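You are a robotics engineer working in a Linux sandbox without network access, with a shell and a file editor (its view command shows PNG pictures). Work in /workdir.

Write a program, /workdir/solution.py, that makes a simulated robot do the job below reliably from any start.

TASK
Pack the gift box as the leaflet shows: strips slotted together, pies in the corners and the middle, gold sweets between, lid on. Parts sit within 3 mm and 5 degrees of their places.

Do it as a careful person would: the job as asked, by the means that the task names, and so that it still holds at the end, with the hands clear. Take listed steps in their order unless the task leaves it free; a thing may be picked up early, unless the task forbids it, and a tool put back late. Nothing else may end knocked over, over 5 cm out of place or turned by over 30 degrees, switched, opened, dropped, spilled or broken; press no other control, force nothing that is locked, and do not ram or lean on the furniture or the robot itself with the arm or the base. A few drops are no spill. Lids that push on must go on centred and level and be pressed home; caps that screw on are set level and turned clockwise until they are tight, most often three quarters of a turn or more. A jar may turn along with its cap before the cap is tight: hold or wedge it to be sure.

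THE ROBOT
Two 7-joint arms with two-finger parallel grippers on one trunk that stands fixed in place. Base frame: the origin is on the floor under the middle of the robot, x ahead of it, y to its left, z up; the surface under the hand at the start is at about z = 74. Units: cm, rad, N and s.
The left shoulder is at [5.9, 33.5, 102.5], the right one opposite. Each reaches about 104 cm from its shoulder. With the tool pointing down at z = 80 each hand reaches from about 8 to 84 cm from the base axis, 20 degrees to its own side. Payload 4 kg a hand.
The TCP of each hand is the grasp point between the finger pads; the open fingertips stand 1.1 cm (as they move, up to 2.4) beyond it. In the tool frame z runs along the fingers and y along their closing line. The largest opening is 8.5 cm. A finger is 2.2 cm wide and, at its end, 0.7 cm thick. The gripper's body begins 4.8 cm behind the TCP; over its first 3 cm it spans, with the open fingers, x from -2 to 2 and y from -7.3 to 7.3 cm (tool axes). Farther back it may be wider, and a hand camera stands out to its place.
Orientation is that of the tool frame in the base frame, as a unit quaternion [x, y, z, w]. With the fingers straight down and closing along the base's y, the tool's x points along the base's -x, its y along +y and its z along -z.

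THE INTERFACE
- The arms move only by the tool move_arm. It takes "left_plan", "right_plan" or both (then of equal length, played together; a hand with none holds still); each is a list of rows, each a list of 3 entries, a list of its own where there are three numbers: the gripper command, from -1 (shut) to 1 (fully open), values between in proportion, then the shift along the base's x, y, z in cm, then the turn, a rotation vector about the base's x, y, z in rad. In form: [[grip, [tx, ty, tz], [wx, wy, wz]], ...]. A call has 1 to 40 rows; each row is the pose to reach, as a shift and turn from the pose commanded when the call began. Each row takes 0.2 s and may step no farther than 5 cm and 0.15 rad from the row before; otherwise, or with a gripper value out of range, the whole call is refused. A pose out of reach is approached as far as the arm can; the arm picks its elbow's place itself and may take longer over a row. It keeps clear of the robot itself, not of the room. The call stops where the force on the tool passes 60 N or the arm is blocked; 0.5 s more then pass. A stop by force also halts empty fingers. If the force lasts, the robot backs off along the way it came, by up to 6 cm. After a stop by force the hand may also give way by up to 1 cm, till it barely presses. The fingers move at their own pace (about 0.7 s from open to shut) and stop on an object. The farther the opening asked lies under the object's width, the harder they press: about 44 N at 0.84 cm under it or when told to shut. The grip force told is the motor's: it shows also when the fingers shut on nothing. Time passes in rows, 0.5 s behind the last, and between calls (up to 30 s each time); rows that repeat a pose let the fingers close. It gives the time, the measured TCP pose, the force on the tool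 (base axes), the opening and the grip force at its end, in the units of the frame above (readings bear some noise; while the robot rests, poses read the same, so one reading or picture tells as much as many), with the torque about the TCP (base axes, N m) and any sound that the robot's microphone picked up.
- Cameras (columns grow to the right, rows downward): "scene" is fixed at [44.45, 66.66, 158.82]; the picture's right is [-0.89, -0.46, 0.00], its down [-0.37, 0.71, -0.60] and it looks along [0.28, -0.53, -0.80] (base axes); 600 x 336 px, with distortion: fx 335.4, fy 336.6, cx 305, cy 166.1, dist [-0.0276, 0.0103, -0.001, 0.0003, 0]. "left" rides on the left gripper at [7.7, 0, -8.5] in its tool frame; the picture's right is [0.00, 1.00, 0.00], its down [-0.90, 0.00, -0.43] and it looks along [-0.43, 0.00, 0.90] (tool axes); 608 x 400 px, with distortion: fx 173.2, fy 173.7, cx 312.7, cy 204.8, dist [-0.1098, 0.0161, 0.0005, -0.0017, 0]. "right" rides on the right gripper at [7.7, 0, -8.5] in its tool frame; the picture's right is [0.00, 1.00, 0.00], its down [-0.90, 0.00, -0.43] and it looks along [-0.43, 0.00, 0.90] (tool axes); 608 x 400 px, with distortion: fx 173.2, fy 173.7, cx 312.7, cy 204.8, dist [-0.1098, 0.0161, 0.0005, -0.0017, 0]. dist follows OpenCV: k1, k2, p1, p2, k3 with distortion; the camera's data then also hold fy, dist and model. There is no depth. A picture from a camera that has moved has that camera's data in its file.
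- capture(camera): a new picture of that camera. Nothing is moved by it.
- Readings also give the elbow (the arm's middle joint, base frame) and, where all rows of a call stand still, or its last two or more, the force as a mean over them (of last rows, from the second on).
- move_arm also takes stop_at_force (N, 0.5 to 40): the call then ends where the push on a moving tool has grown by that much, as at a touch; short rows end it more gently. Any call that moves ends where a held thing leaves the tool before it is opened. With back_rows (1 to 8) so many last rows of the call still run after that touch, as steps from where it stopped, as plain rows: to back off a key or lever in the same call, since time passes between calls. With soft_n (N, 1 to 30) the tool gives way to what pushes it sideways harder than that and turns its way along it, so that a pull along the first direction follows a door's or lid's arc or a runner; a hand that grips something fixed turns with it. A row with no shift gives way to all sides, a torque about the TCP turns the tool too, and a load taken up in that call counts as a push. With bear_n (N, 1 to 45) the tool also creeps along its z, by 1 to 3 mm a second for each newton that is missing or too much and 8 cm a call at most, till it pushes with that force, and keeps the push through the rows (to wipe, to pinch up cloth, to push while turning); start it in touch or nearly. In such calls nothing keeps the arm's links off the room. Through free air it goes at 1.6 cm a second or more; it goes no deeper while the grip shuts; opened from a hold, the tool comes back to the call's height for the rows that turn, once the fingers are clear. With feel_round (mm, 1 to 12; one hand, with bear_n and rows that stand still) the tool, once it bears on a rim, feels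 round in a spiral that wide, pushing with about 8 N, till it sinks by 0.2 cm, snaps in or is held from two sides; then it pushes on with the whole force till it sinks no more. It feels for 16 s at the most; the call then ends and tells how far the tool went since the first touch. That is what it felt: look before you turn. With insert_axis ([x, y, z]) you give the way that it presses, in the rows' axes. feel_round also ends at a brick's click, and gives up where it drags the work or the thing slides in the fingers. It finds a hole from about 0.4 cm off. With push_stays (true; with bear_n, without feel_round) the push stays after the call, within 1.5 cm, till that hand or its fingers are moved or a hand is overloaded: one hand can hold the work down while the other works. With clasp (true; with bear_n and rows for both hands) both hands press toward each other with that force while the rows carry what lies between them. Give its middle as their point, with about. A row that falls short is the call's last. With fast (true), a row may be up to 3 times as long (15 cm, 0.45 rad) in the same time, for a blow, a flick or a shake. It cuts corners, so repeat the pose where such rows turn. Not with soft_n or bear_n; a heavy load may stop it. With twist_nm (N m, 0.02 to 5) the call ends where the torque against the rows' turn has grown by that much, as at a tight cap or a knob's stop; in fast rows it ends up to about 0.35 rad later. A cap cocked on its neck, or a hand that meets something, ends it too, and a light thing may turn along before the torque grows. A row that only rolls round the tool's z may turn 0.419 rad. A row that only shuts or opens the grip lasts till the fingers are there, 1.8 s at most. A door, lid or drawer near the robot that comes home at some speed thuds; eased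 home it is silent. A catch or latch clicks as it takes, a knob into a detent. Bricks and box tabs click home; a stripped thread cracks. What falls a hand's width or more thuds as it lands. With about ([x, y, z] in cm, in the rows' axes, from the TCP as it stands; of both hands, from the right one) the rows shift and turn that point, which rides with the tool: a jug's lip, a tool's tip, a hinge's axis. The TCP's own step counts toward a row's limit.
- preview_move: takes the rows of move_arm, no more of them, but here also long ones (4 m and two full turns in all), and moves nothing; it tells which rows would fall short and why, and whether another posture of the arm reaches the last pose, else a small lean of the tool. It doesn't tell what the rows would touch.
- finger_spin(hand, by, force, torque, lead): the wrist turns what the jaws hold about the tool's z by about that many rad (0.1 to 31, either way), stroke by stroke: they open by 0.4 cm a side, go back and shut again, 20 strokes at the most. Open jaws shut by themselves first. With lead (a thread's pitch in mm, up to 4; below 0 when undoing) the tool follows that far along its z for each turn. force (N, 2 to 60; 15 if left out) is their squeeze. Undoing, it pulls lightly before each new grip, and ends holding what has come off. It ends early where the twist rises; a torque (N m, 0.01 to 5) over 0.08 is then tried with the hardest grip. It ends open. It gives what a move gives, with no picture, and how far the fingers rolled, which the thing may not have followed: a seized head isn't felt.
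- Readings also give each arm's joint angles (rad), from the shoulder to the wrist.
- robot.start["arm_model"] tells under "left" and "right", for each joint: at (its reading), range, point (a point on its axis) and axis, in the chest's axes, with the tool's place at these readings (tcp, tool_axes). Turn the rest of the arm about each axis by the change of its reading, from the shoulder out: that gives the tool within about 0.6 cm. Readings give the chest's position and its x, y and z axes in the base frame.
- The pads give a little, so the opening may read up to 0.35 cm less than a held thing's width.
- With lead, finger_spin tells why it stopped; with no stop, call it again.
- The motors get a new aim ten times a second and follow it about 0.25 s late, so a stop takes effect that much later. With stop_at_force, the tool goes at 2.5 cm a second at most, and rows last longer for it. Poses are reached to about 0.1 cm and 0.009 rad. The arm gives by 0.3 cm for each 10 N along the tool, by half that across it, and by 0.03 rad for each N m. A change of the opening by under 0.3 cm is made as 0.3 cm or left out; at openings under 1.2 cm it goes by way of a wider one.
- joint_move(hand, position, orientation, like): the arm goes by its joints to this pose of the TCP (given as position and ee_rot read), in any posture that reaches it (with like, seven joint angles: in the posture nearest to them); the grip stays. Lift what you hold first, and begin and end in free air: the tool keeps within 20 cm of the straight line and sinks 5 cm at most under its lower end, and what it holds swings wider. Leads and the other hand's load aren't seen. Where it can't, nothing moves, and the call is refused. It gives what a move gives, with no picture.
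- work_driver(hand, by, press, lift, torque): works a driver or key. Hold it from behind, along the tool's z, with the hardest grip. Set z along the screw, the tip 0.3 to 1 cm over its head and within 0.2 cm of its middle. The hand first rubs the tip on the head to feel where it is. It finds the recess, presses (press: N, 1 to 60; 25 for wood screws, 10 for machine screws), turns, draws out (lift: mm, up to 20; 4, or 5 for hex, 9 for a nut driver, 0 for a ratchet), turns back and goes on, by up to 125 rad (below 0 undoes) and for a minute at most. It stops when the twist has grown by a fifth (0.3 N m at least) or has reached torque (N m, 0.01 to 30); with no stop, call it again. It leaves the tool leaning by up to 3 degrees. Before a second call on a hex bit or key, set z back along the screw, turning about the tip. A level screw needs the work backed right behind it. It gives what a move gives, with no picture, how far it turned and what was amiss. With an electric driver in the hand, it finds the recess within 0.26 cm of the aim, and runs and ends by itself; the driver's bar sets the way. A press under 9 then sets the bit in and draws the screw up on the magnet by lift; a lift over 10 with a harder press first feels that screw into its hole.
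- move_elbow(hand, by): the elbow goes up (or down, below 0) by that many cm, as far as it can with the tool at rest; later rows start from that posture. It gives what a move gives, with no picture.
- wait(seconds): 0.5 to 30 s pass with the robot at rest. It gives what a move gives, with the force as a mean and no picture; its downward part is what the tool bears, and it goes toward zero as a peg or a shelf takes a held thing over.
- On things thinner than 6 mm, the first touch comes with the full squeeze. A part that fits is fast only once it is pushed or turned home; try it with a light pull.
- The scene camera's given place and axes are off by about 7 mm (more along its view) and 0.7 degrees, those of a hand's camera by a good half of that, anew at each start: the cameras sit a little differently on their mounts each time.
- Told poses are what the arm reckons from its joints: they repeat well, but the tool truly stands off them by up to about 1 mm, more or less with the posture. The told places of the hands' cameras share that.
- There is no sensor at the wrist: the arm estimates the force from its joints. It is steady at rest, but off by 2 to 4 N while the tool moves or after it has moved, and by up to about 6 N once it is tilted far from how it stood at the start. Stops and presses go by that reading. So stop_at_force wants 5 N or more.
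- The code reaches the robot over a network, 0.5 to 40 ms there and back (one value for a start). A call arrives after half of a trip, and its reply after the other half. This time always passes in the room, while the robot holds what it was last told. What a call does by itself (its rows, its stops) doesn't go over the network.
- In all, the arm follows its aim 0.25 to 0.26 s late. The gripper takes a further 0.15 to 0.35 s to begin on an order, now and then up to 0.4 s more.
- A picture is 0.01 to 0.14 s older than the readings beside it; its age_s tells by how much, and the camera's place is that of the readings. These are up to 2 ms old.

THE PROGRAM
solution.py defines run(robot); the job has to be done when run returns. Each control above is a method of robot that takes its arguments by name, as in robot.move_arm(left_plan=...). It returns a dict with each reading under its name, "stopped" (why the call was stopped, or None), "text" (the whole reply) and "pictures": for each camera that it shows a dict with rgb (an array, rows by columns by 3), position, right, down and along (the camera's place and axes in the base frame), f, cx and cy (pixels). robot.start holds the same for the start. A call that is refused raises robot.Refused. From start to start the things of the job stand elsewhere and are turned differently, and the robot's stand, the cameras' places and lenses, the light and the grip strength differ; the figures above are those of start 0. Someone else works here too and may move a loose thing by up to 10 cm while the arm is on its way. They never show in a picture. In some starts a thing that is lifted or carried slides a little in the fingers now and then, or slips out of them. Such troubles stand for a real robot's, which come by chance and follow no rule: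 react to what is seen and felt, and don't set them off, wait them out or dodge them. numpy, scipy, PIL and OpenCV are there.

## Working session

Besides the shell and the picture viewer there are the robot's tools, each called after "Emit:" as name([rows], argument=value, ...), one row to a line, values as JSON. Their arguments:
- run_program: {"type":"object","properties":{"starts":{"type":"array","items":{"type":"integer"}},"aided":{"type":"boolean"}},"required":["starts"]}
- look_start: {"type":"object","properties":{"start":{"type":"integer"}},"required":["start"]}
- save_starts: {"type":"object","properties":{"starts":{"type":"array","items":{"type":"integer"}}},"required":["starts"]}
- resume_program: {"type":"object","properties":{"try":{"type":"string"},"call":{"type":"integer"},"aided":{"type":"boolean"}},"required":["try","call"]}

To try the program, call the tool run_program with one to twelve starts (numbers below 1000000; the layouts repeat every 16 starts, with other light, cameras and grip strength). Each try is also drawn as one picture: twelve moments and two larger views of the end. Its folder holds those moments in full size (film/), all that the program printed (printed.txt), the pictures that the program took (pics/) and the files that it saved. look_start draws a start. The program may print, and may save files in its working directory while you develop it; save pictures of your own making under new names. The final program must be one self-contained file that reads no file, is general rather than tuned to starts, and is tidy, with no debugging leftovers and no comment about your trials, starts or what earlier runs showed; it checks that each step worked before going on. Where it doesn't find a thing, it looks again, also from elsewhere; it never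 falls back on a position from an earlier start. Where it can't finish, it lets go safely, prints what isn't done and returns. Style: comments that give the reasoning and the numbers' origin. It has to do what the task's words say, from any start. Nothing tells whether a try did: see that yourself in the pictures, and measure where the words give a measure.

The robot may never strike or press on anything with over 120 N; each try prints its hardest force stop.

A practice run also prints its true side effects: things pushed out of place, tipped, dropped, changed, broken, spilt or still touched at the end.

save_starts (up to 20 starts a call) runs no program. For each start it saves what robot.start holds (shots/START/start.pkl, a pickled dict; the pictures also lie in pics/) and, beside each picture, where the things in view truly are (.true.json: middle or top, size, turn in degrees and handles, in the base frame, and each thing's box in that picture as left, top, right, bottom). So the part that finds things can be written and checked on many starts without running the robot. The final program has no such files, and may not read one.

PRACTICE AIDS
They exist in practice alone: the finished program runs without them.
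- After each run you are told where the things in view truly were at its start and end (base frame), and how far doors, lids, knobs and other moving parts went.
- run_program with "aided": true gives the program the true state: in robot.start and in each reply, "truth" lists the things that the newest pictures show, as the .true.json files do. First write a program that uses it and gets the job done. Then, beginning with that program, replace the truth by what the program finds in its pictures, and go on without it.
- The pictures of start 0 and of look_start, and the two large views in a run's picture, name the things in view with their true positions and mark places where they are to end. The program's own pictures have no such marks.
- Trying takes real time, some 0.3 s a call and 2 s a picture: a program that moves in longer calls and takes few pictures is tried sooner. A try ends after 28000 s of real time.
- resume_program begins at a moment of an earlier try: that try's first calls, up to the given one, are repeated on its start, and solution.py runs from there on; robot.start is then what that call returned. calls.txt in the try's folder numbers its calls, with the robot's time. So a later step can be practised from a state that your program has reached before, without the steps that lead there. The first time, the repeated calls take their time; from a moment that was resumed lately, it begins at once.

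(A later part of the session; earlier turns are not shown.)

```bash
cd /workdir && cat src/p7_treats.py
```

```text
    # -- Pies and sweets

    def pick_treat(self, kind, offset, yaw):
        """Take a treat of that kind, offset along the tool's x and at about that yaw. The one
        nearest to the box goes first, so that none is carried over the others."""
        hand = self.right
        tips, width, _ = TREAT_GRIP[kind]
        near = min((T for k, T in self.treats if k == kind), key=lambda T: gap(T, self.box), default=self.slate)

        def find(picture, half):
            found = self.loose_treats(picture, near[:3, 3], half - 5)
            if any(k == kind for k, _ in found):
                self.treats = found
                return [T for k, T in found if k == kind]

        treat = min(self.seek("a " + kind, hand, near[:3, 3], find), key=lambda T: gap(T, near))
        others = [T[:3, 3] for _, T in self.treats if T is not treat]
        wanted = hand.way * (yaw - hand.azimuth(treat[:3, 3]))

        def cost(T):
            fingers = apply(T, [[x, y, 0] for x in (-0.7, 0.7) for y in (-3.1, 3.1)])
            room = min((np.linalg.norm((fingers - p)[:, :2], axis=1).min() for p in others), default=9)
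            wall = within(treat, self.box, BOX_HALF + 6) and max(0, sunk(apply(T, skin), self.box_blocks(), 0.2))
            return hand.awkwardness(raised(T, 3.5), wanted) + 3 * max(0, 3.0 - room) + 3 * wall + 2 * abs(T[2, 0])

        hand.asked = 4.9
        options, skin = [], hand_skin(hand.asked)
        for twist, pitch in itertools.product(np.arange(10, 290, 10) * DEG, np.arange(-27, 28, 3) * DEG):
            T = hand.twisted(treat[:3, 3] + max(tips, 0.15 + 1.1 * abs(np.sin(pitch))) * Z, twist, pitch)
            options.append(T @ pose([-offset, 0, -tip_length(width)]))
        grip = min(options, key=cost)
        treat = flat(*treat[:3, 3], hand.split(grip)[0])
        grip = inverse(treat) @ grip
        hand.travel(raised(treat @ grip, 3), self.table + 8)
        fit = Fit(TREAT_OUTLINE[kind], treat, [self.look(hand)], SLIDING, 0.7)
        if not trusted([fit], 20, 0.58):
            raise Trouble(f"the {kind} is no longer where it was")
        hand.settle(raised(fit.T @ grip, 2.6))
        if hand.lower((fit.T @ grip)[2, 3], force=5, step=0.4) > 0.3:
            raise Trouble(f"the fingers met something beside the {kind}")
        self.treats = [(k, T) for k, T in self.treats if gap(T, treat) > 2]
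        self.pinch(kind, width, (0, 0.05, 0.1))
        hand.take(TREAT_OUTLINE[kind], fit.T)
        hand.held[1, 3] = 0  # the pads have centred it

    def pinch(self, kind, width, further):
        """Close on a treat with about the 7 N from which soft food keeps a dent, and by each of
        further in turn until it is felt. A pie is first just touched; it then gives way and
        feels far less, and a newton holds it."""
        hand = self.right
        for more in further:
            for under in ((0.05, 0.25) if kind == "pie" else (max(7 / self.firmness, 0.17),)):
                hand.grip(width - under - more)
            forces = []
            for _ in range(3):  # the fingers may still be on their way at first
                hand.wait()
                forces.append(hand.read("grasp_force"))
            if np.mean(forces) > 0.3:
                return
            hand.release(width - more + 0.4)  # the jaws make no steps under 0.3 cm
        raise Trouble(f"the fingers missed the {kind}")

    def place_treat(self, cell, place):
        hand = self.right
        release = TREAT_GRIP[cell.kind][2]
        self.bring_over(hand, place, [-2, -2, 0], [2, 2, 2.7])
        seat = self.box @ place @ inverse(hand.held)
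        # The fingers stop short of walls and strips, and the treat falls the rest: 2 cm at most.
        goal = raised(seat, max(0.05, 0.1 + sunk(apply(seat, hand_skin(release)), self.box_blocks(), 0.1)))
        hand.settle(raised(seat, OVER))
        if hand.lower(goal[2, 3] + 0.5, force=5, step=0.4) > 0.2:
            raise Trouble(f"the {cell.kind} met something over its cell")
        hand.move(goal)
        hand.release(release)
        cell.filled = True
        hand.move(raised(hand.aim, 4), 1.5)

    def treat_in(self, cell, picture):
        """The fit of the treat that stands in a cell, if it is of the right kind."""
        fit = Fit(TREAT_OUTLINE[cell.kind], self.box @ pose(cell.middle), [picture], SLIDING, 0.9, self.box_blocks())
        if treat_kind(picture, fit.T[:3, 3], self.yellow[picture.camera]) == cell.kind:
            return trusted([fit], 15, 0.5)

    def centre_treat(self, cell):
        """Look from straight above, and slide the treat to its cell's middle with a fingertip on its top."""
        hand = self.right
        for _ in range(5):
            point = apply(self.box, cell.middle)
            view = tool_pose([*point[:2], self.table + 9], hand.split(hand.tool)[0]) @ pose(-5 * X)
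            hand.asked = 8.5
            hand.travel(hand.drawn_in(view), self.table + 8)
            picture = self.look(hand)
            if not self.see_box(hand, picture):
                continue
            fit = self.treat_in(cell, picture)
            if not fit:
                self.lost_at, cell.filled = pose(point), False
                raise Trouble(f"the {cell.kind} does not stand in its cell")
            shift = apply(self.box, cell.middle) - fit.T[:3, 3]
            if np.linalg.norm(shift) < 0.15:  # 3 mm are allowed, and the fit is good to half a millimetre
                cell.centred = True
                return
            # Pressing 0.15 cm deep takes under 4 N; the first 0.15 cm of the slide only bend the arm.
            touch = tool_pose(Z * (TREAT_HEIGHT[cell.kind] + tip_length(0) - 0.15), 0)
            touch = self.best_turn(hand, fit.T, inverse(touch), 4) @ touch
            hand.asked = 0
            hand.move(raised(touch, 2.5))
            hand.settle(raised(touch, 0.8))
            hand.move(touch, 0.3)
            hand.move(pose(shift + 0.15 * unit(shift)) @ touch, 0.1)
            hand.move(raised(hand.aim, 2.5), 1)
        raise Trouble(f"the {cell.kind} does not come to the middle of its cell")

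    def take_stock(self):
        """Look into the box to check that the cells still hold their treats."""
        picture = self.look_at(self.right, self.box[:3, 3], 11, 70 * DEG)
        if not self.see_box(self.right, picture):
            raise Trouble("the box has been moved")
        for cell in self.cells:
            fit = cell.filled and self.treat_in(cell, picture)
            cell.filled = bool(fit)
            cell.centred = cell.centred and cell.filled and np.hypot(*fit.step[:2]) < 0.27

    # -- Fallen pies and sweets

    def standing(self):
        """(kind, pose) of all treats that are known to stand upright."""
        return self.treats + [(c.kind, self.box @ pose(c.middle)) for c in self.cells if c.filled]

    def look_round(self, point):
        """Pictures from above and from four sides, by up to 45 degrees aslant."""
        hand, pictures = self.right, [self.look_at(self.right, point, 11)]
        for twist, side in ((45, 1), (45, -1), (135, -1), (135, 1)):
            above = hand.twisted(np.array([*point[:2], self.table + CARRY]), twist * DEG)
            views = [above @ pose([-6, side * y, 0]) for y in (17, 13, 9, 5)]
            for view in [T for T in views if hand.awkwardness(T) < 0.5][:1]:
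                hand.travel(view, self.table + CARRY)
                pictures.append(self.look(hand))
        return pictures

    def seek_fallen_treat(self):
        """(kind, pose) of a treat that is not among the known ones, or None."""
        hand, near, yellow = self.right, self.lost_at[:3, 3], self.yellow["right"]
        known = treat_blocks(self.standing()) + [(self.lid, np.array([BOX_HALF + 0.5, BOX_HALF + 0.5, LID_TOP]))]
        known += [(raised(T, half[2]), half * [1, 1, 0] + 0.15) for T, half in self.box_blocks()[:4]]  # the pale rim
        pictures = [self.look_at(hand, point + side * Y, 18)
                    for point in (self.slate[:3, 3], near, self.box[:3, 3]) for side in (-5, 5)]
        for spot in find_strays(pictures, (self.slate + self.box)[:3, 3] / 2, 39, self.table, yellow, known, self.ground.on_table):
            found = fit_fallen_treat(self.look_round(spot), spot, yellow, self.standing(), self.box_blocks(), self.floor_under)
            if found:
                return found

    def pick_fallen_treat(self, kind, treat):
        """Take a treat at its widest, from as near to its top side as there is room for."""
        hand, blocks = self.right, self.all_blocks() + treat_blocks(self.standing())
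        body = apply(treat, turned(TREAT_SHAPE[kind] + PIE_CUP * (kind == "pie"), 48))
        waist = apply(treat, max(TREAT_SHAPE[kind])[1] * Z)
        options = []
        for yaw, play in itertools.product(heading(treat[:3, 2]) + np.arange(0, 360, 15) * DEG, (1.2, 0.5)):
            across = along(yaw + np.pi / 2)
            spread = (body - waist) @ across
            full, middle = np.ptp(spread), waist + across * (spread.max() + spread.min()) / 2
            # The fingers need room all the way in, or they would clamp a strip along with the treat.
            skin = np.vstack([hand_skin(full + play), hand_skin(full - 0.4)])
            for pitch in np.arange(-45, 31, 15) * DEG:
                T = tool_pose(middle, yaw, pitch) @ pose(Z * (0.8 - tip_length(full)))
                T = raised(T, max(0, 0.15 + sunk(apply(T, skin), blocks, 0.15)))
                x, y, z = apply(inverse(T), body).T
                y = np.r_[0, y[(np.abs(x) < 1) & (z < tip_length(full))]]  # what the pads can reach of it
                options.append((self.lean_cost(T) + np.arccos(np.clip(-T[:3, 2] @ treat[:3, 2], -1, 1)) + 0.3 / play
                                + (apply(T, tip_length(full) * Z) - waist)[2] + 5 * (full - np.ptp(y))
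                                + 2 * abs(across @ treat[:3, 2])
                                + sum(gap(T, old) < 1 and abs(across @ old[:3, 1]) > 0.95 for old in self.tried),
                                T, np.ptp(y), full + play))
        _, grip, width, hand.asked = min(options, key=lambda o: o[0])
        self.tried.append(grip)
        hand.travel(raised(grip, 3.5), self.table + CARRY + 1)
        hand.settle(raised(grip, 3))
        if hand.lower(grip[2, 3], force=5) > 0.1:
            hand.move(raised(hand.tool, 0.1))
        self.pinch(kind, width + 0.1, np.arange(0, 0.7, 0.15))
        hand.take(TREAT_OUTLINE[kind], treat)
        hand.move(raised(hand.aim, 4), 1)
        hand.check_load()

    def lean_cost(self, T):
        """As awkwardness, for poses that lean far: the wrist cannot point the fingers back at the shoulder."""
        hand = self.right
        return hand.awkwardness(raised(T, 5)) + 10 * max(0, -T[:3, 2] @ along(hand.azimuth(T[:3, 3])) - 0.3)

    def stand_up(self):
        """Set the held treat down on a free spot, as upright as a lean of the hand can make it.
        Within 45 degrees it drops onto its foot; if not, the next round finishes the turn."""
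        hand, blocks = self.right, self.all_blocks() + treat_blocks(self.standing())
        middle, skin = apply(hand.held, 1.3 * Z), hand_skin(hand.opening + 1.2)
        spots = [self.slate @ pose([x, y, 0]) for x, y in itertools.product((-6.5, 0, 6.5), repeat=2)]
        spots += [flat(x, y, self.table) for x, y in itertools.product((42, 50), range(-30, 11, 10))
                  if not self.taken()[self.ground.covered(flat(x, y, 0), 7)].any()]
        options = []
        for spot in spots:
            crowd = sum(max(0, 7.5 - gap(spot, T)) for _, T in self.treats)
            for twist, pitch in itertools.product(np.arange(15, 290, 30) * DEG, np.arange(-55, 26, 10) * DEG):
                T = hand.twisted(spot[:3, 3] + 2 * Z, twist, pitch) @ pose(-middle)
                tilt = np.arccos(np.clip((T @ hand.held)[2, 2], -1, 1))
                T = raised(T, min(0.1, tilt - 0.5))  # upright, its middle is 1.3 cm high; on an edge, 2 cm
                short = max(0, 0.3 + sunk(apply(T, skin), blocks, 0.3))
                options.append((self.lean_cost(T) + crowd + 3 * tilt + 2 * short, raised(T, short)))
        goal = min(options, key=lambda o: o[0])[1]
        hand.travel(raised(goal, 3), self.table + CARRY + 1, 3)
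        hand.lower(goal[2, 3], force=5)
        hand.check_load()
        hand.release(hand.opening + 1.2)
        self.lost_at = hand.tool @ hand.held
        hand.move(raised(hand.aim, 5), 1.5)

    def mend_treats(self):
        """Until all treats are known to stand upright, and in the box only in cells of their kind."""
        for _ in range(6):
            if self.right.holding:
                self.stand_up()
            self.take_stock()
            seen = self.loose_treats(self.look_at(self.right, self.slate[:3, 3], 18), self.slate[:3, 3], 22)
            self.treats = [(kind, T) for kind, T in self.treats if any(gap(T, S) < 0.5 for _, S in seen)]
            found = len(self.standing()) < len(self.cells) and self.seek_fallen_treat()
            if not found:
                self.lost_at, self.tried = None, []
                return
            kind, self.lost_at = found
            standing = self.lost_at[2, 3] == self.floor_under(self.lost_at)
            cell = min(self.cells, key=lambda c: gap(self.box @ pose(c.middle), self.lost_at))
            if standing and not within(self.lost_at, self.box, BOX_HALF):
                self.treats.append(found)
            elif standing and cell.kind == kind:
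                cell.filled = True
                self.centre_treat(cell)
            else:
                self.pick_fallen_treat(*found)
        raise Trouble("a fallen treat does not come to stand upright")

    # -- Filling the cells

    def fill(self, cell):
        hand = self.right
        self.park(self.left)
        if self.lost_at is not None:
            self.mend_treats()
        if not cell.filled:
            # In a corner the hand stands 0.6 cm nearer the box's middle than the pie, to clear the walls.
            base, turns = flat(*cell.middle, cell.yaw), 2 if cell.middle[:2].any() else 4
            tools = [self.box @ base @ pose(-0.6 * X * cell.corner) @ tool_pose(4 * Z, k * 2 * np.pi / turns)
                     for k in range(turns)]
            k = min(range(turns), key=lambda k: hand.awkwardness(tools[k]))
            if not hand.holding:
                self.pick_treat(cell.kind, -0.6 * cell.corner * (1, -1)[k % 2], hand.split(tools[k])[0])
            self.place_treat(cell, base @ flat(0, 0, 0, k * 2 * np.pi / turns))
        self.centre_treat(cell)

    def pack_treats(self):
        for _ in range(3):
            for cell in self.cells:
                if not cell.centred:
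                    self.attempt("a " + cell.kind, lambda: self.fill(cell), 8)
            self.attempt("the last look into the box", self.take_stock)
            if all(cell.centred for cell in self.cells):
                return
        raise Trouble("the treats do not stay in their places")
```

```bash
cd /workdir && cat src/p3_find.py
```

```text
# ---- Finding: search top-down maps of the pictures ---------------------------------
class Map:
    """A picture redrawn as seen from straight above, true for things at height z."""

    def __init__(self, picture, centre, half, z, cell=0.25, yaw=0.0, blocks=()):
        self.frame, self.cell, self.eye = flat(centre[0], centre[1], z, yaw), cell, picture.eye
        axis = np.arange(-half, half + 1e-6, cell)
        local = np.stack(np.meshgrid(axis, axis, [0.0], indexing="ij"), -1).reshape(-1, 3)
        points, shape = apply(self.frame, local), (len(axis), len(axis))
        self.points = points.reshape(*shape, 3)
        self.valid = picture.sees(points, blocks).reshape(shape)
        self.rgb = np.maximum(picture.sample(picture.project(points).reshape(*shape, 2)), 0)
        # Logarithms, so that exposure drops out of contrasts and of colours.
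        r, g, b = np.log(self.rgb + 6).transpose(2, 0, 1)
        self.bright, self.red, self.yellow = g, r - 2 * g + b, g - b

    def over_usual(self, channel):
        """A channel less its median, which takes out the camera's colour cast."""
        return (channel - np.median(channel[self.valid])) * self.valid if self.valid.any() else channel * 0

    def golden(self, table_yellow):
        """1 on crust and foil, 0 on all else."""
        return np.clip((self.yellow - table_yellow - 0.1) / 0.15, 0, 1) * self.valid

    def paper(self, table_yellow):
        """1 on a pie's lit cup, -1 on other colours, 0 in doubt. It is 0.08 less yellow than table and box."""
        yellow, red = (cv2.GaussianBlur(c, (0, 0), 0.12 / self.cell) for c in (self.yellow, self.over_usual(self.red)))
        match = np.clip(np.minimum(3 - np.abs(yellow - table_yellow + 0.085) / 0.015, 3 - red / 0.03), -1, 1)
        return np.minimum(match, np.clip(self.over_usual(self.bright) / 0.3, 0, 1)) * self.valid

    def without(self, blocks):
        """The map less all that shows those cuboids, in front of its plane or behind it."""
        beyond = 3 * self.points.reshape(-1, 3) - 2 * self.eye
        self.valid &= ~hidden(self.eye, beyond, blocks).reshape(self.valid.shape)
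        return self

    def search(self, feature, pattern, size, yaws, count, apart):
        """Poses at which pattern(u, v), a set of weights, correlates best with the feature."""
        axis = np.arange(-int(size / self.cell), int(size / self.cell) + 1) * self.cell
        x, y = np.meshgrid(axis, axis, indexing="ij")
        best, best_yaw = np.full(feature.shape, -np.inf), np.zeros(feature.shape)
        for yaw in yaws:
            k = pattern(np.abs(x * np.cos(yaw) + y * np.sin(yaw)), np.abs(y * np.cos(yaw) - x * np.sin(yaw)))
            score = cv2.filter2D(feature.astype(np.float32), -1, (k / k[k > 0].sum()).astype(np.float32),
                                 borderType=cv2.BORDER_CONSTANT)
            best_yaw[score > best] = yaw
            best = np.maximum(best, score)
        found = []
        for _ in range(count):
            at = np.unravel_index(best.argmax(), best.shape)
            if best[at] < 0.15:
                break
            found.append(flat(*self.points[at], best_yaw[at]))
            best[np.linalg.norm(self.points - self.points[at], axis=2) < apart] = -np.inf
        return found


def balanced(inside, outside):
    return inside / inside.sum() - outside / outside.sum()


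def find_box(picture, centre, half, table):
    """Fits of the box, best first. Its rim is a thin bright line round a square."""
    m = Map(picture, centre, half, table + BOX_RIM, 0.3)
    ridge = cv2.morphologyEx(m.bright, cv2.MORPH_TOPHAT, np.ones((7, 7), np.uint8))
    guesses = m.search(np.clip(ridge / 0.2, 0, 1) * m.valid,
                       lambda u, v: balanced(abs(np.maximum(u, v) - 8.65) < 0.45, abs(np.maximum(u, v) - 10.2) < 0.6),
                       15.5, np.arange(0, 90, 3) * DEG, 5, 3)
    fits = [Fit(box_outline, g, [picture], [1, 1, 1, 0, 0, 1], 0.8) for g in guesses]
    return sorted(fits, key=lambda f: -f.count)


def find_lid(picture, centre, half, z):
    """Fits of the lid, best first. Its ribbon is a red cross between plain quarters."""
    m = Map(picture, centre, half, z, 0.3)
    guesses = m.search(np.clip(m.over_usual(m.red) / 0.4, 0, 1),
                       lambda u, v: balanced((np.minimum(u, v) < 0.9) & (np.maximum(u, v) < 9),
                                             (np.minimum(u, v) > 1.5) & (np.maximum(u, v) < 9)),
                       13, np.arange(0, 90, 4) * DEG, 4, 6)
    fits = [Fit(lid_outline, g, [picture], [1, 1, 1, 0, 0, 1], 1.0) for g in guesses]
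    return sorted(fits, key=lambda f: -f.count)


def find_slate(picture, centre, half, z):
    """Fits of the slate board, best first: a square without the table's yellow."""
    m = Map(picture, centre, half, z, 0.4)
    guesses = m.search(np.clip(-m.over_usual(m.yellow) / 0.2, 0, 1) * (m.over_usual(m.bright) < 0),
                       lambda u, v: balanced(abs(np.maximum(u, v) - 10.3) < 1, abs(np.maximum(u, v) - 12.8) < 1),
                       20, np.arange(0, 90, 3) * DEG, 2, 6)
    fits = [Fit(slate_outline, g, [picture], [1, 1, 0.3, 0, 0, 1], 1.0) for g in guesses]
    return sorted(fits, key=lambda f: -f.count)


def find_strips(picture, centre, half, z):
    """Fits of the upright strips whose middles are at height z: long thin red bars."""
    m = Map(picture, centre, half, z + 0.6, 0.25)
    guesses = m.search(np.clip(m.over_usual(m.red) / 0.25, 0, 1),
                       lambda u, v: balanced((u < 8.5) & (v < 0.4),
                                             (u < 8.5) & (abs(v - 1.8) < 0.4) | (abs(u - 10.3) < 1.2) & (v < 0.7)),
                       12, np.arange(0, 180, 2.5) * DEG, 14, 2.5)
    fits = [Fit(strip_outline, nudge(g, -0.6 * np.eye(6)[2]), [picture], reach=0.8) for g in guesses]
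    found = []
    for fit in sorted(fits, key=lambda f: -f.count):
        offsets = [np.abs(apply(inverse(f.T), fit.T[:3, 3])) for f in found]
        if fit.count > 40 and fit.share > 0.6 and all(u > 15 or v > 1.5 for u, v, _ in offsets):
            found.append(fit)
    return found


def notch_depth(picture, T):
    """How much darker a strip's top edge is where slots would be: about 0 with the slots down."""
    depths = []
    for side in (1, -1):
        u = np.arange(1.2, 4.4, 0.1)
        points = apply(T, np.c_[side * u, 0 * u, 0 * u + STRIP[2] / 2])
        if picture.sees(points).all():
            red = picture.sample(picture.project(points)[None])[0, :, 0]
            depths.append(1 - red[8:-8].min() / min(red[:8].mean(), red[-8:].mean()))
    return np.mean(depths) if depths else 0.0


def find_fallen_strip(pictures, centre, half, table, guesses, red_things, blocks):
    """The fit of a strip that lies in any pose, its z towards the slots, or None. A red bar in a
    picture spans a plane with the eye, and two such planes meet in the strip's axis."""
    bars = []
    for p in pictures:
        m = Map(p, centre, half, table + 2.2, 0.3, blocks=red_things)
        bars += [(p.eye, T[:3, 3] - p.eye, unit(np.cross(T[:3, 3] - p.eye, T[:3, 0]))) for T in m.search(
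            np.clip(m.over_usual(m.red) / 0.3, 0, 1),
            lambda u, v: balanced((u < 8.5) * np.maximum(1.3 - v, 0), (u < 11) & (v < 2.7) & ((u > 9) | (v > 1.9))),
            12, np.arange(0, 180, 2) * DEG, 2, 2.5)]
    for (eye, ray, normal), (other_eye, _, other) in itertools.combinations(bars, 2):
        if np.linalg.norm(np.cross(normal, other)) > 0.25:
            middle, axis = eye + ray * ((other_eye - eye) @ other) / (ray @ other), unit(np.cross(normal, other))
            if -1.5 < middle[2] - table < 7 and abs(axis[2]) < 0.7:
                level = flat(*middle, heading(axis)) @ pose(np.zeros(3), turn(-Y * np.arcsin(axis[2])))
                guesses = guesses + [level @ pose(np.zeros(3), turn(X * k * np.pi / 4)) for k in range(4)]
    fits = sorted((Fit(strip_outline, T, pictures, (2, 1, 1, 4, 1, 1), 1.0, blocks) for T in guesses), key=lambda f: -f.count)
    fits = [f for f in fits if all(np.linalg.norm((f.T - T)[:3, 3]) > 0.7 for T, _ in red_things)]
    fits = [Fit(strip_outline, f.T, pictures, (2, 1, 1, 4, 1, 1), 1.0, blocks) for f in fits[:4]]
    fit = trusted(sorted(fits, key=lambda f: -f.count), 110, 0.55)
    if fit and slot_contrast(pictures, fit.T, 1) < slot_contrast(pictures, fit.T, -1):
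        fit.T = fit.T @ pose(np.zeros(3), turn(X * np.pi))
    return fit


def slot_contrast(pictures, T, side):
    """How much a strip's face changes colour where its slots would be if they were on that side."""
    total = 0.0
    for p, x in itertools.product(pictures, (GROOVE, -GROOVE)):
        points = apply(T, [[x + d, 0, side * 0.6] for d in np.arange(-0.8, 0.81, 0.1)])
        if p.sees(points).all():
            colours = np.log(np.maximum(p.sample(p.project(points)[None])[0], 0) + 10)
            facing = abs(unit(p.eye - points[8]) @ T[:3, 1])
            total += facing * np.minimum(*(np.linalg.norm(colours - colours[k], axis=1) for k in (0, -1))).max()
    return total


def treat_kind(picture, foot, table_yellow):
    """What stands at that point, by its colour, or None. In logarithms, crust is some 0.4
    yellower than the table and foil more than 0.8."""
    m = Map(picture, foot, 1.0, foot[2] + 1.9, 0.2)
    if m.valid.mean() < 0.4:
        return None
    excess = np.percentile(m.yellow[m.valid], 60) - table_yellow
    return "sweet" if excess > 0.72 else "pie" if excess > 0.15 else None


def find_treats(picture, centre, half, z, table_yellow):
    """(kind, fit) of the pies and sweets that stand at height z: yellow discs."""
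    m = Map(picture, centre, half, z + 1.6, 0.2)
    guesses = m.search(m.golden(table_yellow),
                       lambda u, v: balanced(np.hypot(u, v) < 1.6, abs(np.hypot(u, v) - 2.9) < 0.4),
                       3.4, [0], 14, 3)
    found = []
    for guess in guesses:
        foot = flat(*guess[:2, 3], z)
        kind = treat_kind(picture, foot[:3, 3], table_yellow)
        fit = kind and trusted([Fit(TREAT_OUTLINE[kind], foot, [picture], SLIDING, 0.7)], 25, 0.6)
        if fit:
            found.append((kind, fit))
    return found


def treat_blocks(treats):
    return [block([-2.05, -2.05, 0], [2.05, 2.05, 2.7], T) for _, T in treats]


def find_strays(pictures, centre, half, table, table_yellow, known, allowed):
    """The three points, best first, where the pictures agree most on a spot of crust, foil or paper
    outside the known cuboids. Each point's best picture is left out, as glare shows in just one."""
    points, scores = [], []
    for z in (1.5, 2.5, 3.5, 4.5):
        maps, blobs = [Map(p, centre, half, table + z, 0.3).without(known) for p in pictures], []
        for m in maps:
            treat = np.maximum(m.golden(table_yellow) ** 3, 0.7 * m.paper(table_yellow))
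            blobs.append(np.maximum(cv2.GaussianBlur(treat, (0, 0), 3) - 1.5 * cv2.GaussianBlur(treat, (0, 0), 12), 0))
        views = np.maximum(np.sum([m.valid for m in maps], 0) - 1, 3)
        points.append(maps[0].points)
        scores.append((np.sum(blobs, 0) - np.max(blobs, 0)) / views * allowed(maps[0].points))
    points, scores = np.reshape(points, (-1, 3)), np.ravel(scores)
    for _ in range(3):
        if scores.max() > 0.05:
            point = points[scores.argmax()]
            find_strays.info = scores.max()  # DEV
            scores[np.linalg.norm((points - point)[:, :2], axis=1) < 3.5] = 0
            yield point


def fit_fallen_treat(pictures, point, table_yellow, others, blocks, floor):
    """(kind, pose) of the treat that lies near that point in any way, or None: the pose in which its
    parts best cover their colours. One that stands upright is put exactly at the height floor(pose)."""
    maps = [Map(p, point, 6, point[2], 0.08, blocks=blocks + treat_blocks(others)) for p in pictures]
    foil = [m.golden(table_yellow + 0.5)[m.valid & (np.linalg.norm(m.points - point, axis=2) < 1.2)] for m in maps]
    kind = "sweet" if np.concatenate(foil + [[0]]).mean() > 0.4 else "pie"
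    maps = [m.without(treat_blocks([t for t in others if kind in (t[0], "pie")])) for m in maps]
    weights = [np.dstack([2 * m.golden(table_yellow + 0.3 * (kind == "sweet")) - m.valid,
                          0.6 * m.paper(table_yellow)]).astype(np.float32) for m in maps]
    middle = pose(-1.4 * Z)
    parts = [(apply(middle, turned(TREAT_SHAPE[kind], 24)), (1, 0))]
    parts += [(apply(middle, turned(PIE_CUP, 24)), (0, 1))] * (kind == "pie")

    def painted(T, m):
        mask = np.zeros((*m.valid.shape, 2), np.float32)
        for skin, paint in parts[::-1] if (m.eye - T[:3, 3]) @ T[:3, 2] > 0 else parts:  # the nearer one last
            rays = apply(T, skin) - m.eye
            cells = (m.eye + rays / rays[:, 2:] * (point - m.eye)[2] - m.points[0, 0]) / m.cell
            cv2.fillConvexPoly(mask, cv2.convexHull((16 * cells[:, 1::-1]).astype(np.int32)), paint, shift=4)
        return mask

    def score(T):
        """Square cm a picture that are covered rightly, less those covered wrongly."""
        if np.linalg.norm(T[:3, 3] - point) > 3:
            return -99
        return np.mean([np.vdot(painted(T, m), weight) * m.cell ** 2 for m, weight in zip(maps, weights)])

    def climb(T, sizes, freedoms=5):
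        best = score(T)
        for size in sizes:
            for _ in range(8):
                steps = [nudge(T, s * size * e) for e in np.diag([1, 1, 1, 0.7, 0.7, 0])[:freedoms] for s in (1, -1)]
                value, step = max(((score(S), S) for S in steps), key=lambda o: o[0])
                if value <= best:
                    break
                best, T = value, step
        return best, T

    upright = climb(pose(point), (0.8, 0.3, 0.1, 0.04), 3)
    start = upright[1][:3, 3] if upright[0] > 4 else point
    starts = [pose(start, turn(along(a * DEG) * tilt * DEG)) for tilt in (35, 90, 145) for a in range(0, 360, 45)]
    rough = sorted((climb(T, (0.5, 0.25)) for T in starts), key=lambda o: -o[0])
    toppled = max((climb(T, (0.12, 0.05)) for _, T in rough[:4]), key=lambda o: o[0])
    fit_fallen_treat.info = (upright[0], toppled[0], np.degrees(np.arccos(toppled[1][2, 2])), (upright[1] @ middle)[2, 3])  # DEV
    # A sweet hides its flat foot, but on any other side its middle lies 0.6 cm higher.
    T = upright[1] @ middle
    if abs(T[2, 3] - floor(T)) < 0.3 and upright[0] > 0.9 * toppled[0] and (kind == "sweet" or toppled[1][2, 2] > 0.985):
        return kind, flat(*T[:2, 3], floor(T))
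    # Glare can pass for paper, but however a pie lies, the rim of its crust shows from some side.
    crust = np.concatenate([weight[..., 0][m.valid & (painted(toppled[1], m)[..., 0] > 0)] for m, weight in zip(maps, weights)])
    fit_fallen_treat.info += (crust.mean(),)  # DEV
    return (kind, toppled[1] @ middle) if toppled[0] > 1 and crust.size and crust.mean() > -0.4 else None


class Ground:
    """The room round the job on a 0.5 cm grid: top is the table, tall is leaflet or wall."""

    def __init__(self, pictures, table, pale_things):
        maps = [Map(p, (65, 0), 65, table, 0.5) for p in pictures]
        self.points = maps[0].points[..., :2]
        known = np.any([self.covered(T, BOX_HALF + 2) for T in pale_things], 0)
        bare, white, self.yellow = [], [], []
        for m in maps:
            # The table is what most of the room in front of the robot shows.
            front = m.valid & ~known & (np.abs(self.points - [55, 10]) < [22, 35]).all(2)
            bright, red, yellow = (cv2.blur(c, (3, 3)) - np.median(c[front]) for c in (m.bright, m.red, m.yellow))
            self.yellow.append(np.median(m.yellow[front]))
            pale = self.tidy(m.valid & ~known & (yellow < -0.07) & (bright > 0), cv2.MORPH_OPEN, 2)
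            white.append(self.tidy(pale | ~m.valid, cv2.MORPH_CLOSE, 29))  # closed over the leaflet's print
            plain = m.valid & (np.abs(red) < 0.1) & (np.abs(yellow) < 0.11) & (bright > -0.6)
            bare.append(self.tidy(plain, cv2.MORPH_OPEN, 9) & ~white[-1])
        # Glare and parallax move with the camera, so one view of bare table is proof enough.
        bare = np.any(bare, 0)
        self.tall = self.largest(self.tidy((np.sum(white, 0) > 1) & ~bare & ~known
                                           & (self.points[..., 0] > 45), cv2.MORPH_OPEN, 5))
        hull = cv2.convexHull(cv2.findNonZero(self.largest(bare | known).astype(np.uint8)))
        self.top = (cv2.fillConvexPoly(np.zeros(bare.shape, np.uint8), hull, 1) > 0) & ~self.tall
        self.right_edge = self.points[self.top & (np.abs(self.points[..., 0] - 48) < 1)][:, 1].min()

    @staticmethod
    def tidy(mask, how, size):
        return cv2.morphologyEx(mask.astype(np.uint8), how, np.ones((size, size), np.uint8)) > 0

    @staticmethod
    def largest(mask):
        labels = cv2.connectedComponents(mask.astype(np.uint8))[1]
        return mask & (labels == np.bincount(labels[mask], minlength=1).argmax())

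    def covered(self, T, half):
        """The cells under a rectangle with that pose and those half sizes."""
        return (np.abs((self.points - T[:2, 3]) @ T[:2, :2]) < half).all(2)

    def on_table(self, points):
        """Which points are over the table and at least 2 cm from its edges."""
        cells = np.clip(np.round((points[..., :2] - self.points[0, 0]) / 0.5).astype(int), 0, len(self.top) - 1)
        return self.tidy(self.top, cv2.MORPH_ERODE, 9)[cells[..., 0], cells[..., 1]]

    def headroom(self, point):
        """Distance from a point to the foot of the nearest tall thing."""
        return np.linalg.norm(self.points[self.tall] - point[:2], axis=1).min(initial=99)
```

```bash
cd /workdir && cat src/p0_head.py src/p4_hand.py
```

```text
"""Pack the gift box: two pairs of slotted strips, five pies, four sweets, the lid.

The left hand does strips and lid, the right hand pies and sweets; whichever hand is
idle lends its camera as a second eye. Things are found by shape and colour and then
measured by fitting their known outlines to the pictures. Units: cm, rad, N.
"""
import itertools

import cv2
import numpy as np
from scipy.spatial.transform import Rotation

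DEG = np.pi / 180
X, Y, Z = np.eye(3)

# ---- The parts, measured from pictures and by touch --------------------------------
BOX_HALF, BOX_WALL = 9.0, 0.7       # 18 cm square outside
BOX_RIM, BOX_FLOOR = 4.2, 0.5       # heights over the table
GROOVE = 2.817                      # grooves from the middle; cells lie twice as far apart
STRIP = np.array([17.1, 0.3, 2.2])  # length, thickness, height
RACK_SEAT, RACK_COMB = 0.6, 1.4     # the strips stand this high, held by two combs that high
SLATE_HALF, SLATE_TOP = 11.5, 0.8   # the board under pies and sweets
LID_TOP, LID_PLATE = 1.0, 0.4       # top face over the table; plate alone, without its plug
RIBBON_HALF = 0.9
KNOB_RADIUS, KNOB_HEIGHT = 1.5, 2.1
TREAT_HEIGHT = {"pie": 2.7, "sweet": 2.6}

# Profiles of (radius, height). A pie is known by its crust, which sits on a paper cup; a sweet is a dome.
TREAT_SHAPE = {"pie": [(1.9, 1.85), (1.9, 1.92), (1.2, 2.4), (0.01, 2.7)],
               "sweet": [(1.4, 0)] + [(1.66 * np.cos(a), 1 + 1.6 * np.sin(a)) for a in np.linspace(0, 1.5, 9)]}
PIE_CUP = [(1.63, 0), (1.87, 1.65)]

# Fingertips over the treat's foot, its width there, and the opening that frees it.
# The sweet's sides are upright for their lowest 0.7 cm only.
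TREAT_GRIP = {"pie": (1.1, 3.93, 4.05), "sweet": (0.2, 3.48, 3.8)}


# ---- Moving ------------------------------------------------------------------------
DOWN = np.diag([-1.0, 1.0, -1.0])  # fingers down, closing along y, camera towards the robot
WRIST = 30.95                      # from the TCP back to the wrist's centre
REACH = (36.0, 71.0)               # shoulder to wrist with a well bent elbow; straight it is 73.5


class Trouble(Exception):
    """A step went wrong in a way that looking again and retrying may mend."""


def tool_pose(point, yaw, pitch=0.0, roll=0.0):
    """A positive pitch points the fingers away from the camera's side."""
    return pose(point, turn(Z * yaw) @ turn(-Y * pitch) @ turn(X * roll) @ DOWN)


def raised(T, height):
    return pose(T[:3, 3] + Z * height, T[:3, :3])


def at_height(T, z):
    return raised(T, z - T[2, 3])


def blend(A, B, share):
    """The pose that share of the way from A to B."""
    spin = Rotation.from_matrix(B[:3, :3] @ A[:3, :3].T).as_rotvec()
    return pose(A[:3, 3] + share * (B[:3, 3] - A[:3, 3]), turn(share * spin) @ A[:3, :3])


def gap(A, B):
    """Level distance between two poses."""
    return np.linalg.norm(A[:2, 3] - B[:2, 3])


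class Hand:
    def __init__(self, job, name, side):
        self.job, self.name, self.side = job, name, side
        self.shoulder = np.array([5.9, 33.5 * side, 102.5])
        self.mount = np.zeros(6)
        self.asked = 8.5
        self.aim = self.tool  # the commanded pose, from which rows count
        self.source = None    # while it has a load: its own pose as it took it, ...
        self.held = None      # ... the load's pose in the tool frame ...
        self.outline = None   # ... and its outline
        self.way = self.free_way()

    def free_way(self):
        """The last joint ends about where the camera points at the shoulder. Its sign near
        there tells which way round the free full turn lies."""
        return self.side * np.sign(self.read("joint angles")[6])

    def read(self, what):
        return self.job.reading[f"{self.name}_{what}"]

    @property
    def tool(self):
        return pose(self.read("position"), Rotation.from_quat(self.read("ee_rot")).as_matrix())

    @property
    def opening(self):
        return self.read("grip_width")

    @property
    def holding(self):
        return self.source is not None

    def take(self, outline, T):
        self.source, self.held, self.outline = self.aim, inverse(self.tool) @ T, outline

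    def still_holds(self):
        """Idle fingers read up to 0.2 N; shut on nothing they read more, but no opening. A pie
        gives so much that they may read next to nothing on it, and then the camera decides."""
        if not self.holding:
            return False
        if self.opening > 0.12:
            for _ in range(3):
                if self.read("grasp_force") > 0.35:
                    return True
                self.wait()
            fit = Fit(self.outline, self.tool @ self.held, [self.job.look(self)], (0.3, 0.1, 0.2, 0, 0, 0), 0.5)
            if trusted([fit], 15, 0.55):
                return True
        self.source, self.job.lost_at = None, self.tool @ self.held
        return False

    def check_load(self):
        if self.holding and not self.still_holds():
            raise Trouble("it has slipped out of the fingers")

    def wait(self, seconds=0.5):
        self.job.reading = self.job.robot.wait(seconds=seconds)

    def azimuth(self, point):
        return heading(point[:2] - self.shoulder[:2])

    def stretch(self, T):
        return np.linalg.norm(T[:3, 3] - WRIST * T[:3, 2] - self.shoulder)

    def split(self, T):
        """Yaw, counted within the wrist's free turn; that count from the turn's start; the lean."""
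        axis = np.cross(-Z, T[:3, 2])
        lean = unit(axis) * np.arctan2(np.linalg.norm(axis), -T[2, 2])
        yaw = heading(-(turn(-lean) @ T[:3, 0]))
        azimuth = self.azimuth(T[:3, 3] - WRIST * T[:3, 2])
        twist = (self.way * (yaw - azimuth) + 40 * DEG) % (2 * np.pi) - 40 * DEG
        return azimuth + self.way * twist, twist, turn(-Z * yaw) @ lean

    def twisted(self, point, twist, pitch=0.0):
        """The pose at point whose camera is turned by twist away from the shoulder."""
        return tool_pose(point, self.azimuth(point) + self.way * twist, pitch)

    def awkwardness(self, T, twist=70 * DEG):
        """A cost: over 1 where the pose nears the end of the reach or the turn, or a tall thing."""
        own, stretch = self.split(T)[1], self.stretch(T)
        cost = 0.1 * abs(own - twist) + 5 * max(0, 10 * DEG - own, own - 290 * DEG)
        cost += 0.5 * max(0, stretch - REACH[1], REACH[0] - stretch)
        ground = self.job.ground
        for part, radius in (([8, 0, -10], 4.5), ([0, 4, -7], 4.5), ([0, -4, -7], 4.5), ([0, 0, -WRIST], 7)):
            point = apply(T, part)
            cost += 0.5 * max(0, radius - min(ground.headroom(point), point[1] - ground.right_edge))
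        return cost

    def drawn_in(self, T, limit=REACH[1] + 1):
        """The pose itself, or moved towards the shoulder until it is in reach."""
        wrist = T[:3, 3] - WRIST * T[:3, 2] - self.shoulder
        excess = np.linalg.norm(wrist[:2]) - np.sqrt(max(limit ** 2 - wrist[2] ** 2, 0))
        return pose(T[:3, 3] - max(excess, 0) * along(heading(wrist)), T[:3, :3])

    def send(self, steps, **options):
        """Play (shift, turn) steps; returns why the call stopped, or None."""
        grip = float(np.clip(2 * self.asked / 8.5 - 1, -1, 1))
        rows = [[grip, [float(v) for v in shift], [float(v) for v in spin]] for shift, spin in steps]
        self.job.reading = self.job.robot.move_arm(**{self.name + "_plan": rows}, **options)
        stopped, (shift, spin), start = self.job.reading["stopped"], steps[-1], self.aim
        self.aim = pose(start[:3, 3] + shift, turn(spin) @ start[:3, :3])
        if stopped and "line" in stopped and shift.any():
            self.aim = blend(start, self.aim, (self.tool[:3, 3] - start[:3, 3]) @ shift / (shift @ shift))
        elif stopped:
            self.aim = self.tool
        if stopped:
            self.check_load()
        return stopped

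    def grip(self, opening):
        self.asked = opening
        self.send([(np.zeros(3), np.zeros(3))])

    def release(self, opening):
        self.source = None
        self.grip(opening)

    def move(self, goal, pace=4.0):
        """Straight to a pose through free air, pace in cm a row, easing in and out."""
        part, stops = 0, 0
        while part < 1:
            start = self.aim
            (yaw0, _, lean0), (yaw1, _, lean1) = self.split(start), self.split(goal)
            # The lean turns with a load, which so stays level. That of an empty hand
            # changes straight in the room, which keeps the wrist within reach.
            drift = 0 if self.holding else yaw1 - yaw0
            lean1 = turn(Z * drift) @ lean1
            shift, angle = goal[:3, 3] - start[:3, 3], abs(yaw1 - yaw0) + np.linalg.norm(lean1 - lean0)
            rows = max(np.linalg.norm(shift) / pace, angle / 0.135, 1e-3)
            part = min(1, 20 / rows)  # 20 rows stay under half a turn, where rotation vectors wrap
            speeds = np.r_[0.6, np.ones(int(np.ceil(rows * part)) - 1), 0.4] if rows > 0.3 else np.ones(1)
            steps = []
            for s in np.cumsum(speeds) / speeds.sum() * part:
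                lean = turn(-Z * s * drift) @ (lean0 + s * (lean1 - lean0))
                R = turn(Z * (yaw0 + s * (yaw1 - yaw0))) @ turn(lean) @ DOWN
                steps.append((s * shift, Rotation.from_matrix(R @ start[:3, :3].T).as_rotvec()))
            stopped = self.send(steps)
            if not stopped:
                # Friction in the joints leaves half a millimetre at random; only what lasts is made up for.
                shift, angle = self.miss(self.aim)
                self.aim = blend(self.aim, self.tool, 0.25 if shift < 0.25 and angle < 0.02 else 1)
                stopped = "it fell short" if shift > 1.5 or angle > 0.08 else None
            if stopped:  # with no force on the tool and the load still there, it is safe to go on
                part, stops = 0, stops + 1
                if stops > 3 or "force" in stopped or np.linalg.norm(self.read("wrist_force")) > 10:
                    raise Trouble(f"the {self.name} arm was stopped: {stopped}")

    def miss(self, goal):
        tool = self.tool
        return (np.linalg.norm(goal[:3, 3] - tool[:3, 3]),
                Rotation.from_matrix(goal[:3, :3] @ tool[:3, :3].T).magnitude())

    def settle(self, goal, pace=4.0):
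        """Move to within a millimetre or so."""
        for _ in range(3):
            self.move(goal, pace)
            shift, angle = self.miss(goal)
            if shift < 0.13 and angle < 0.012:
                break

    def travel(self, goal, height, pace=4.0):
        """Up to that height, across, and down to the goal."""
        if self.tool[2, 3] < height - 0.5:
            self.move(self.drawn_in(at_height(self.aim, height), 73), min(pace, 2.5))
        if goal[2, 3] < height - 0.5:
            self.move(self.drawn_in(at_height(goal, height)), pace)
        self.move(goal, pace)

    def feel(self, shift, force=6.0, step=0.25):
        """A slow straight move that ends at a touch; tells whether there was one."""
        n = int(np.clip(np.ceil(np.linalg.norm(shift) / step), 1, 40))
        return bool(self.send([(shift * (k + 1) / n, np.zeros(3)) for k in range(n)], stop_at_force=force))

    def lower(self, z, force=6.0, step=0.25):
        """Feel straight down to that height; returns how far above it the hand was stopped. The
        force reading also jumps by itself, so a stop counts only if a second try gets no further."""
        short = np.inf
        for _ in range(6):
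            if not self.feel(Z * (z - self.aim[2, 3]), force, step):
                return 0.0
            before, short = short, max(self.tool[2, 3] - z, 0)
            if short < 0.2 or before - short < 0.12:
                break
        return short
```

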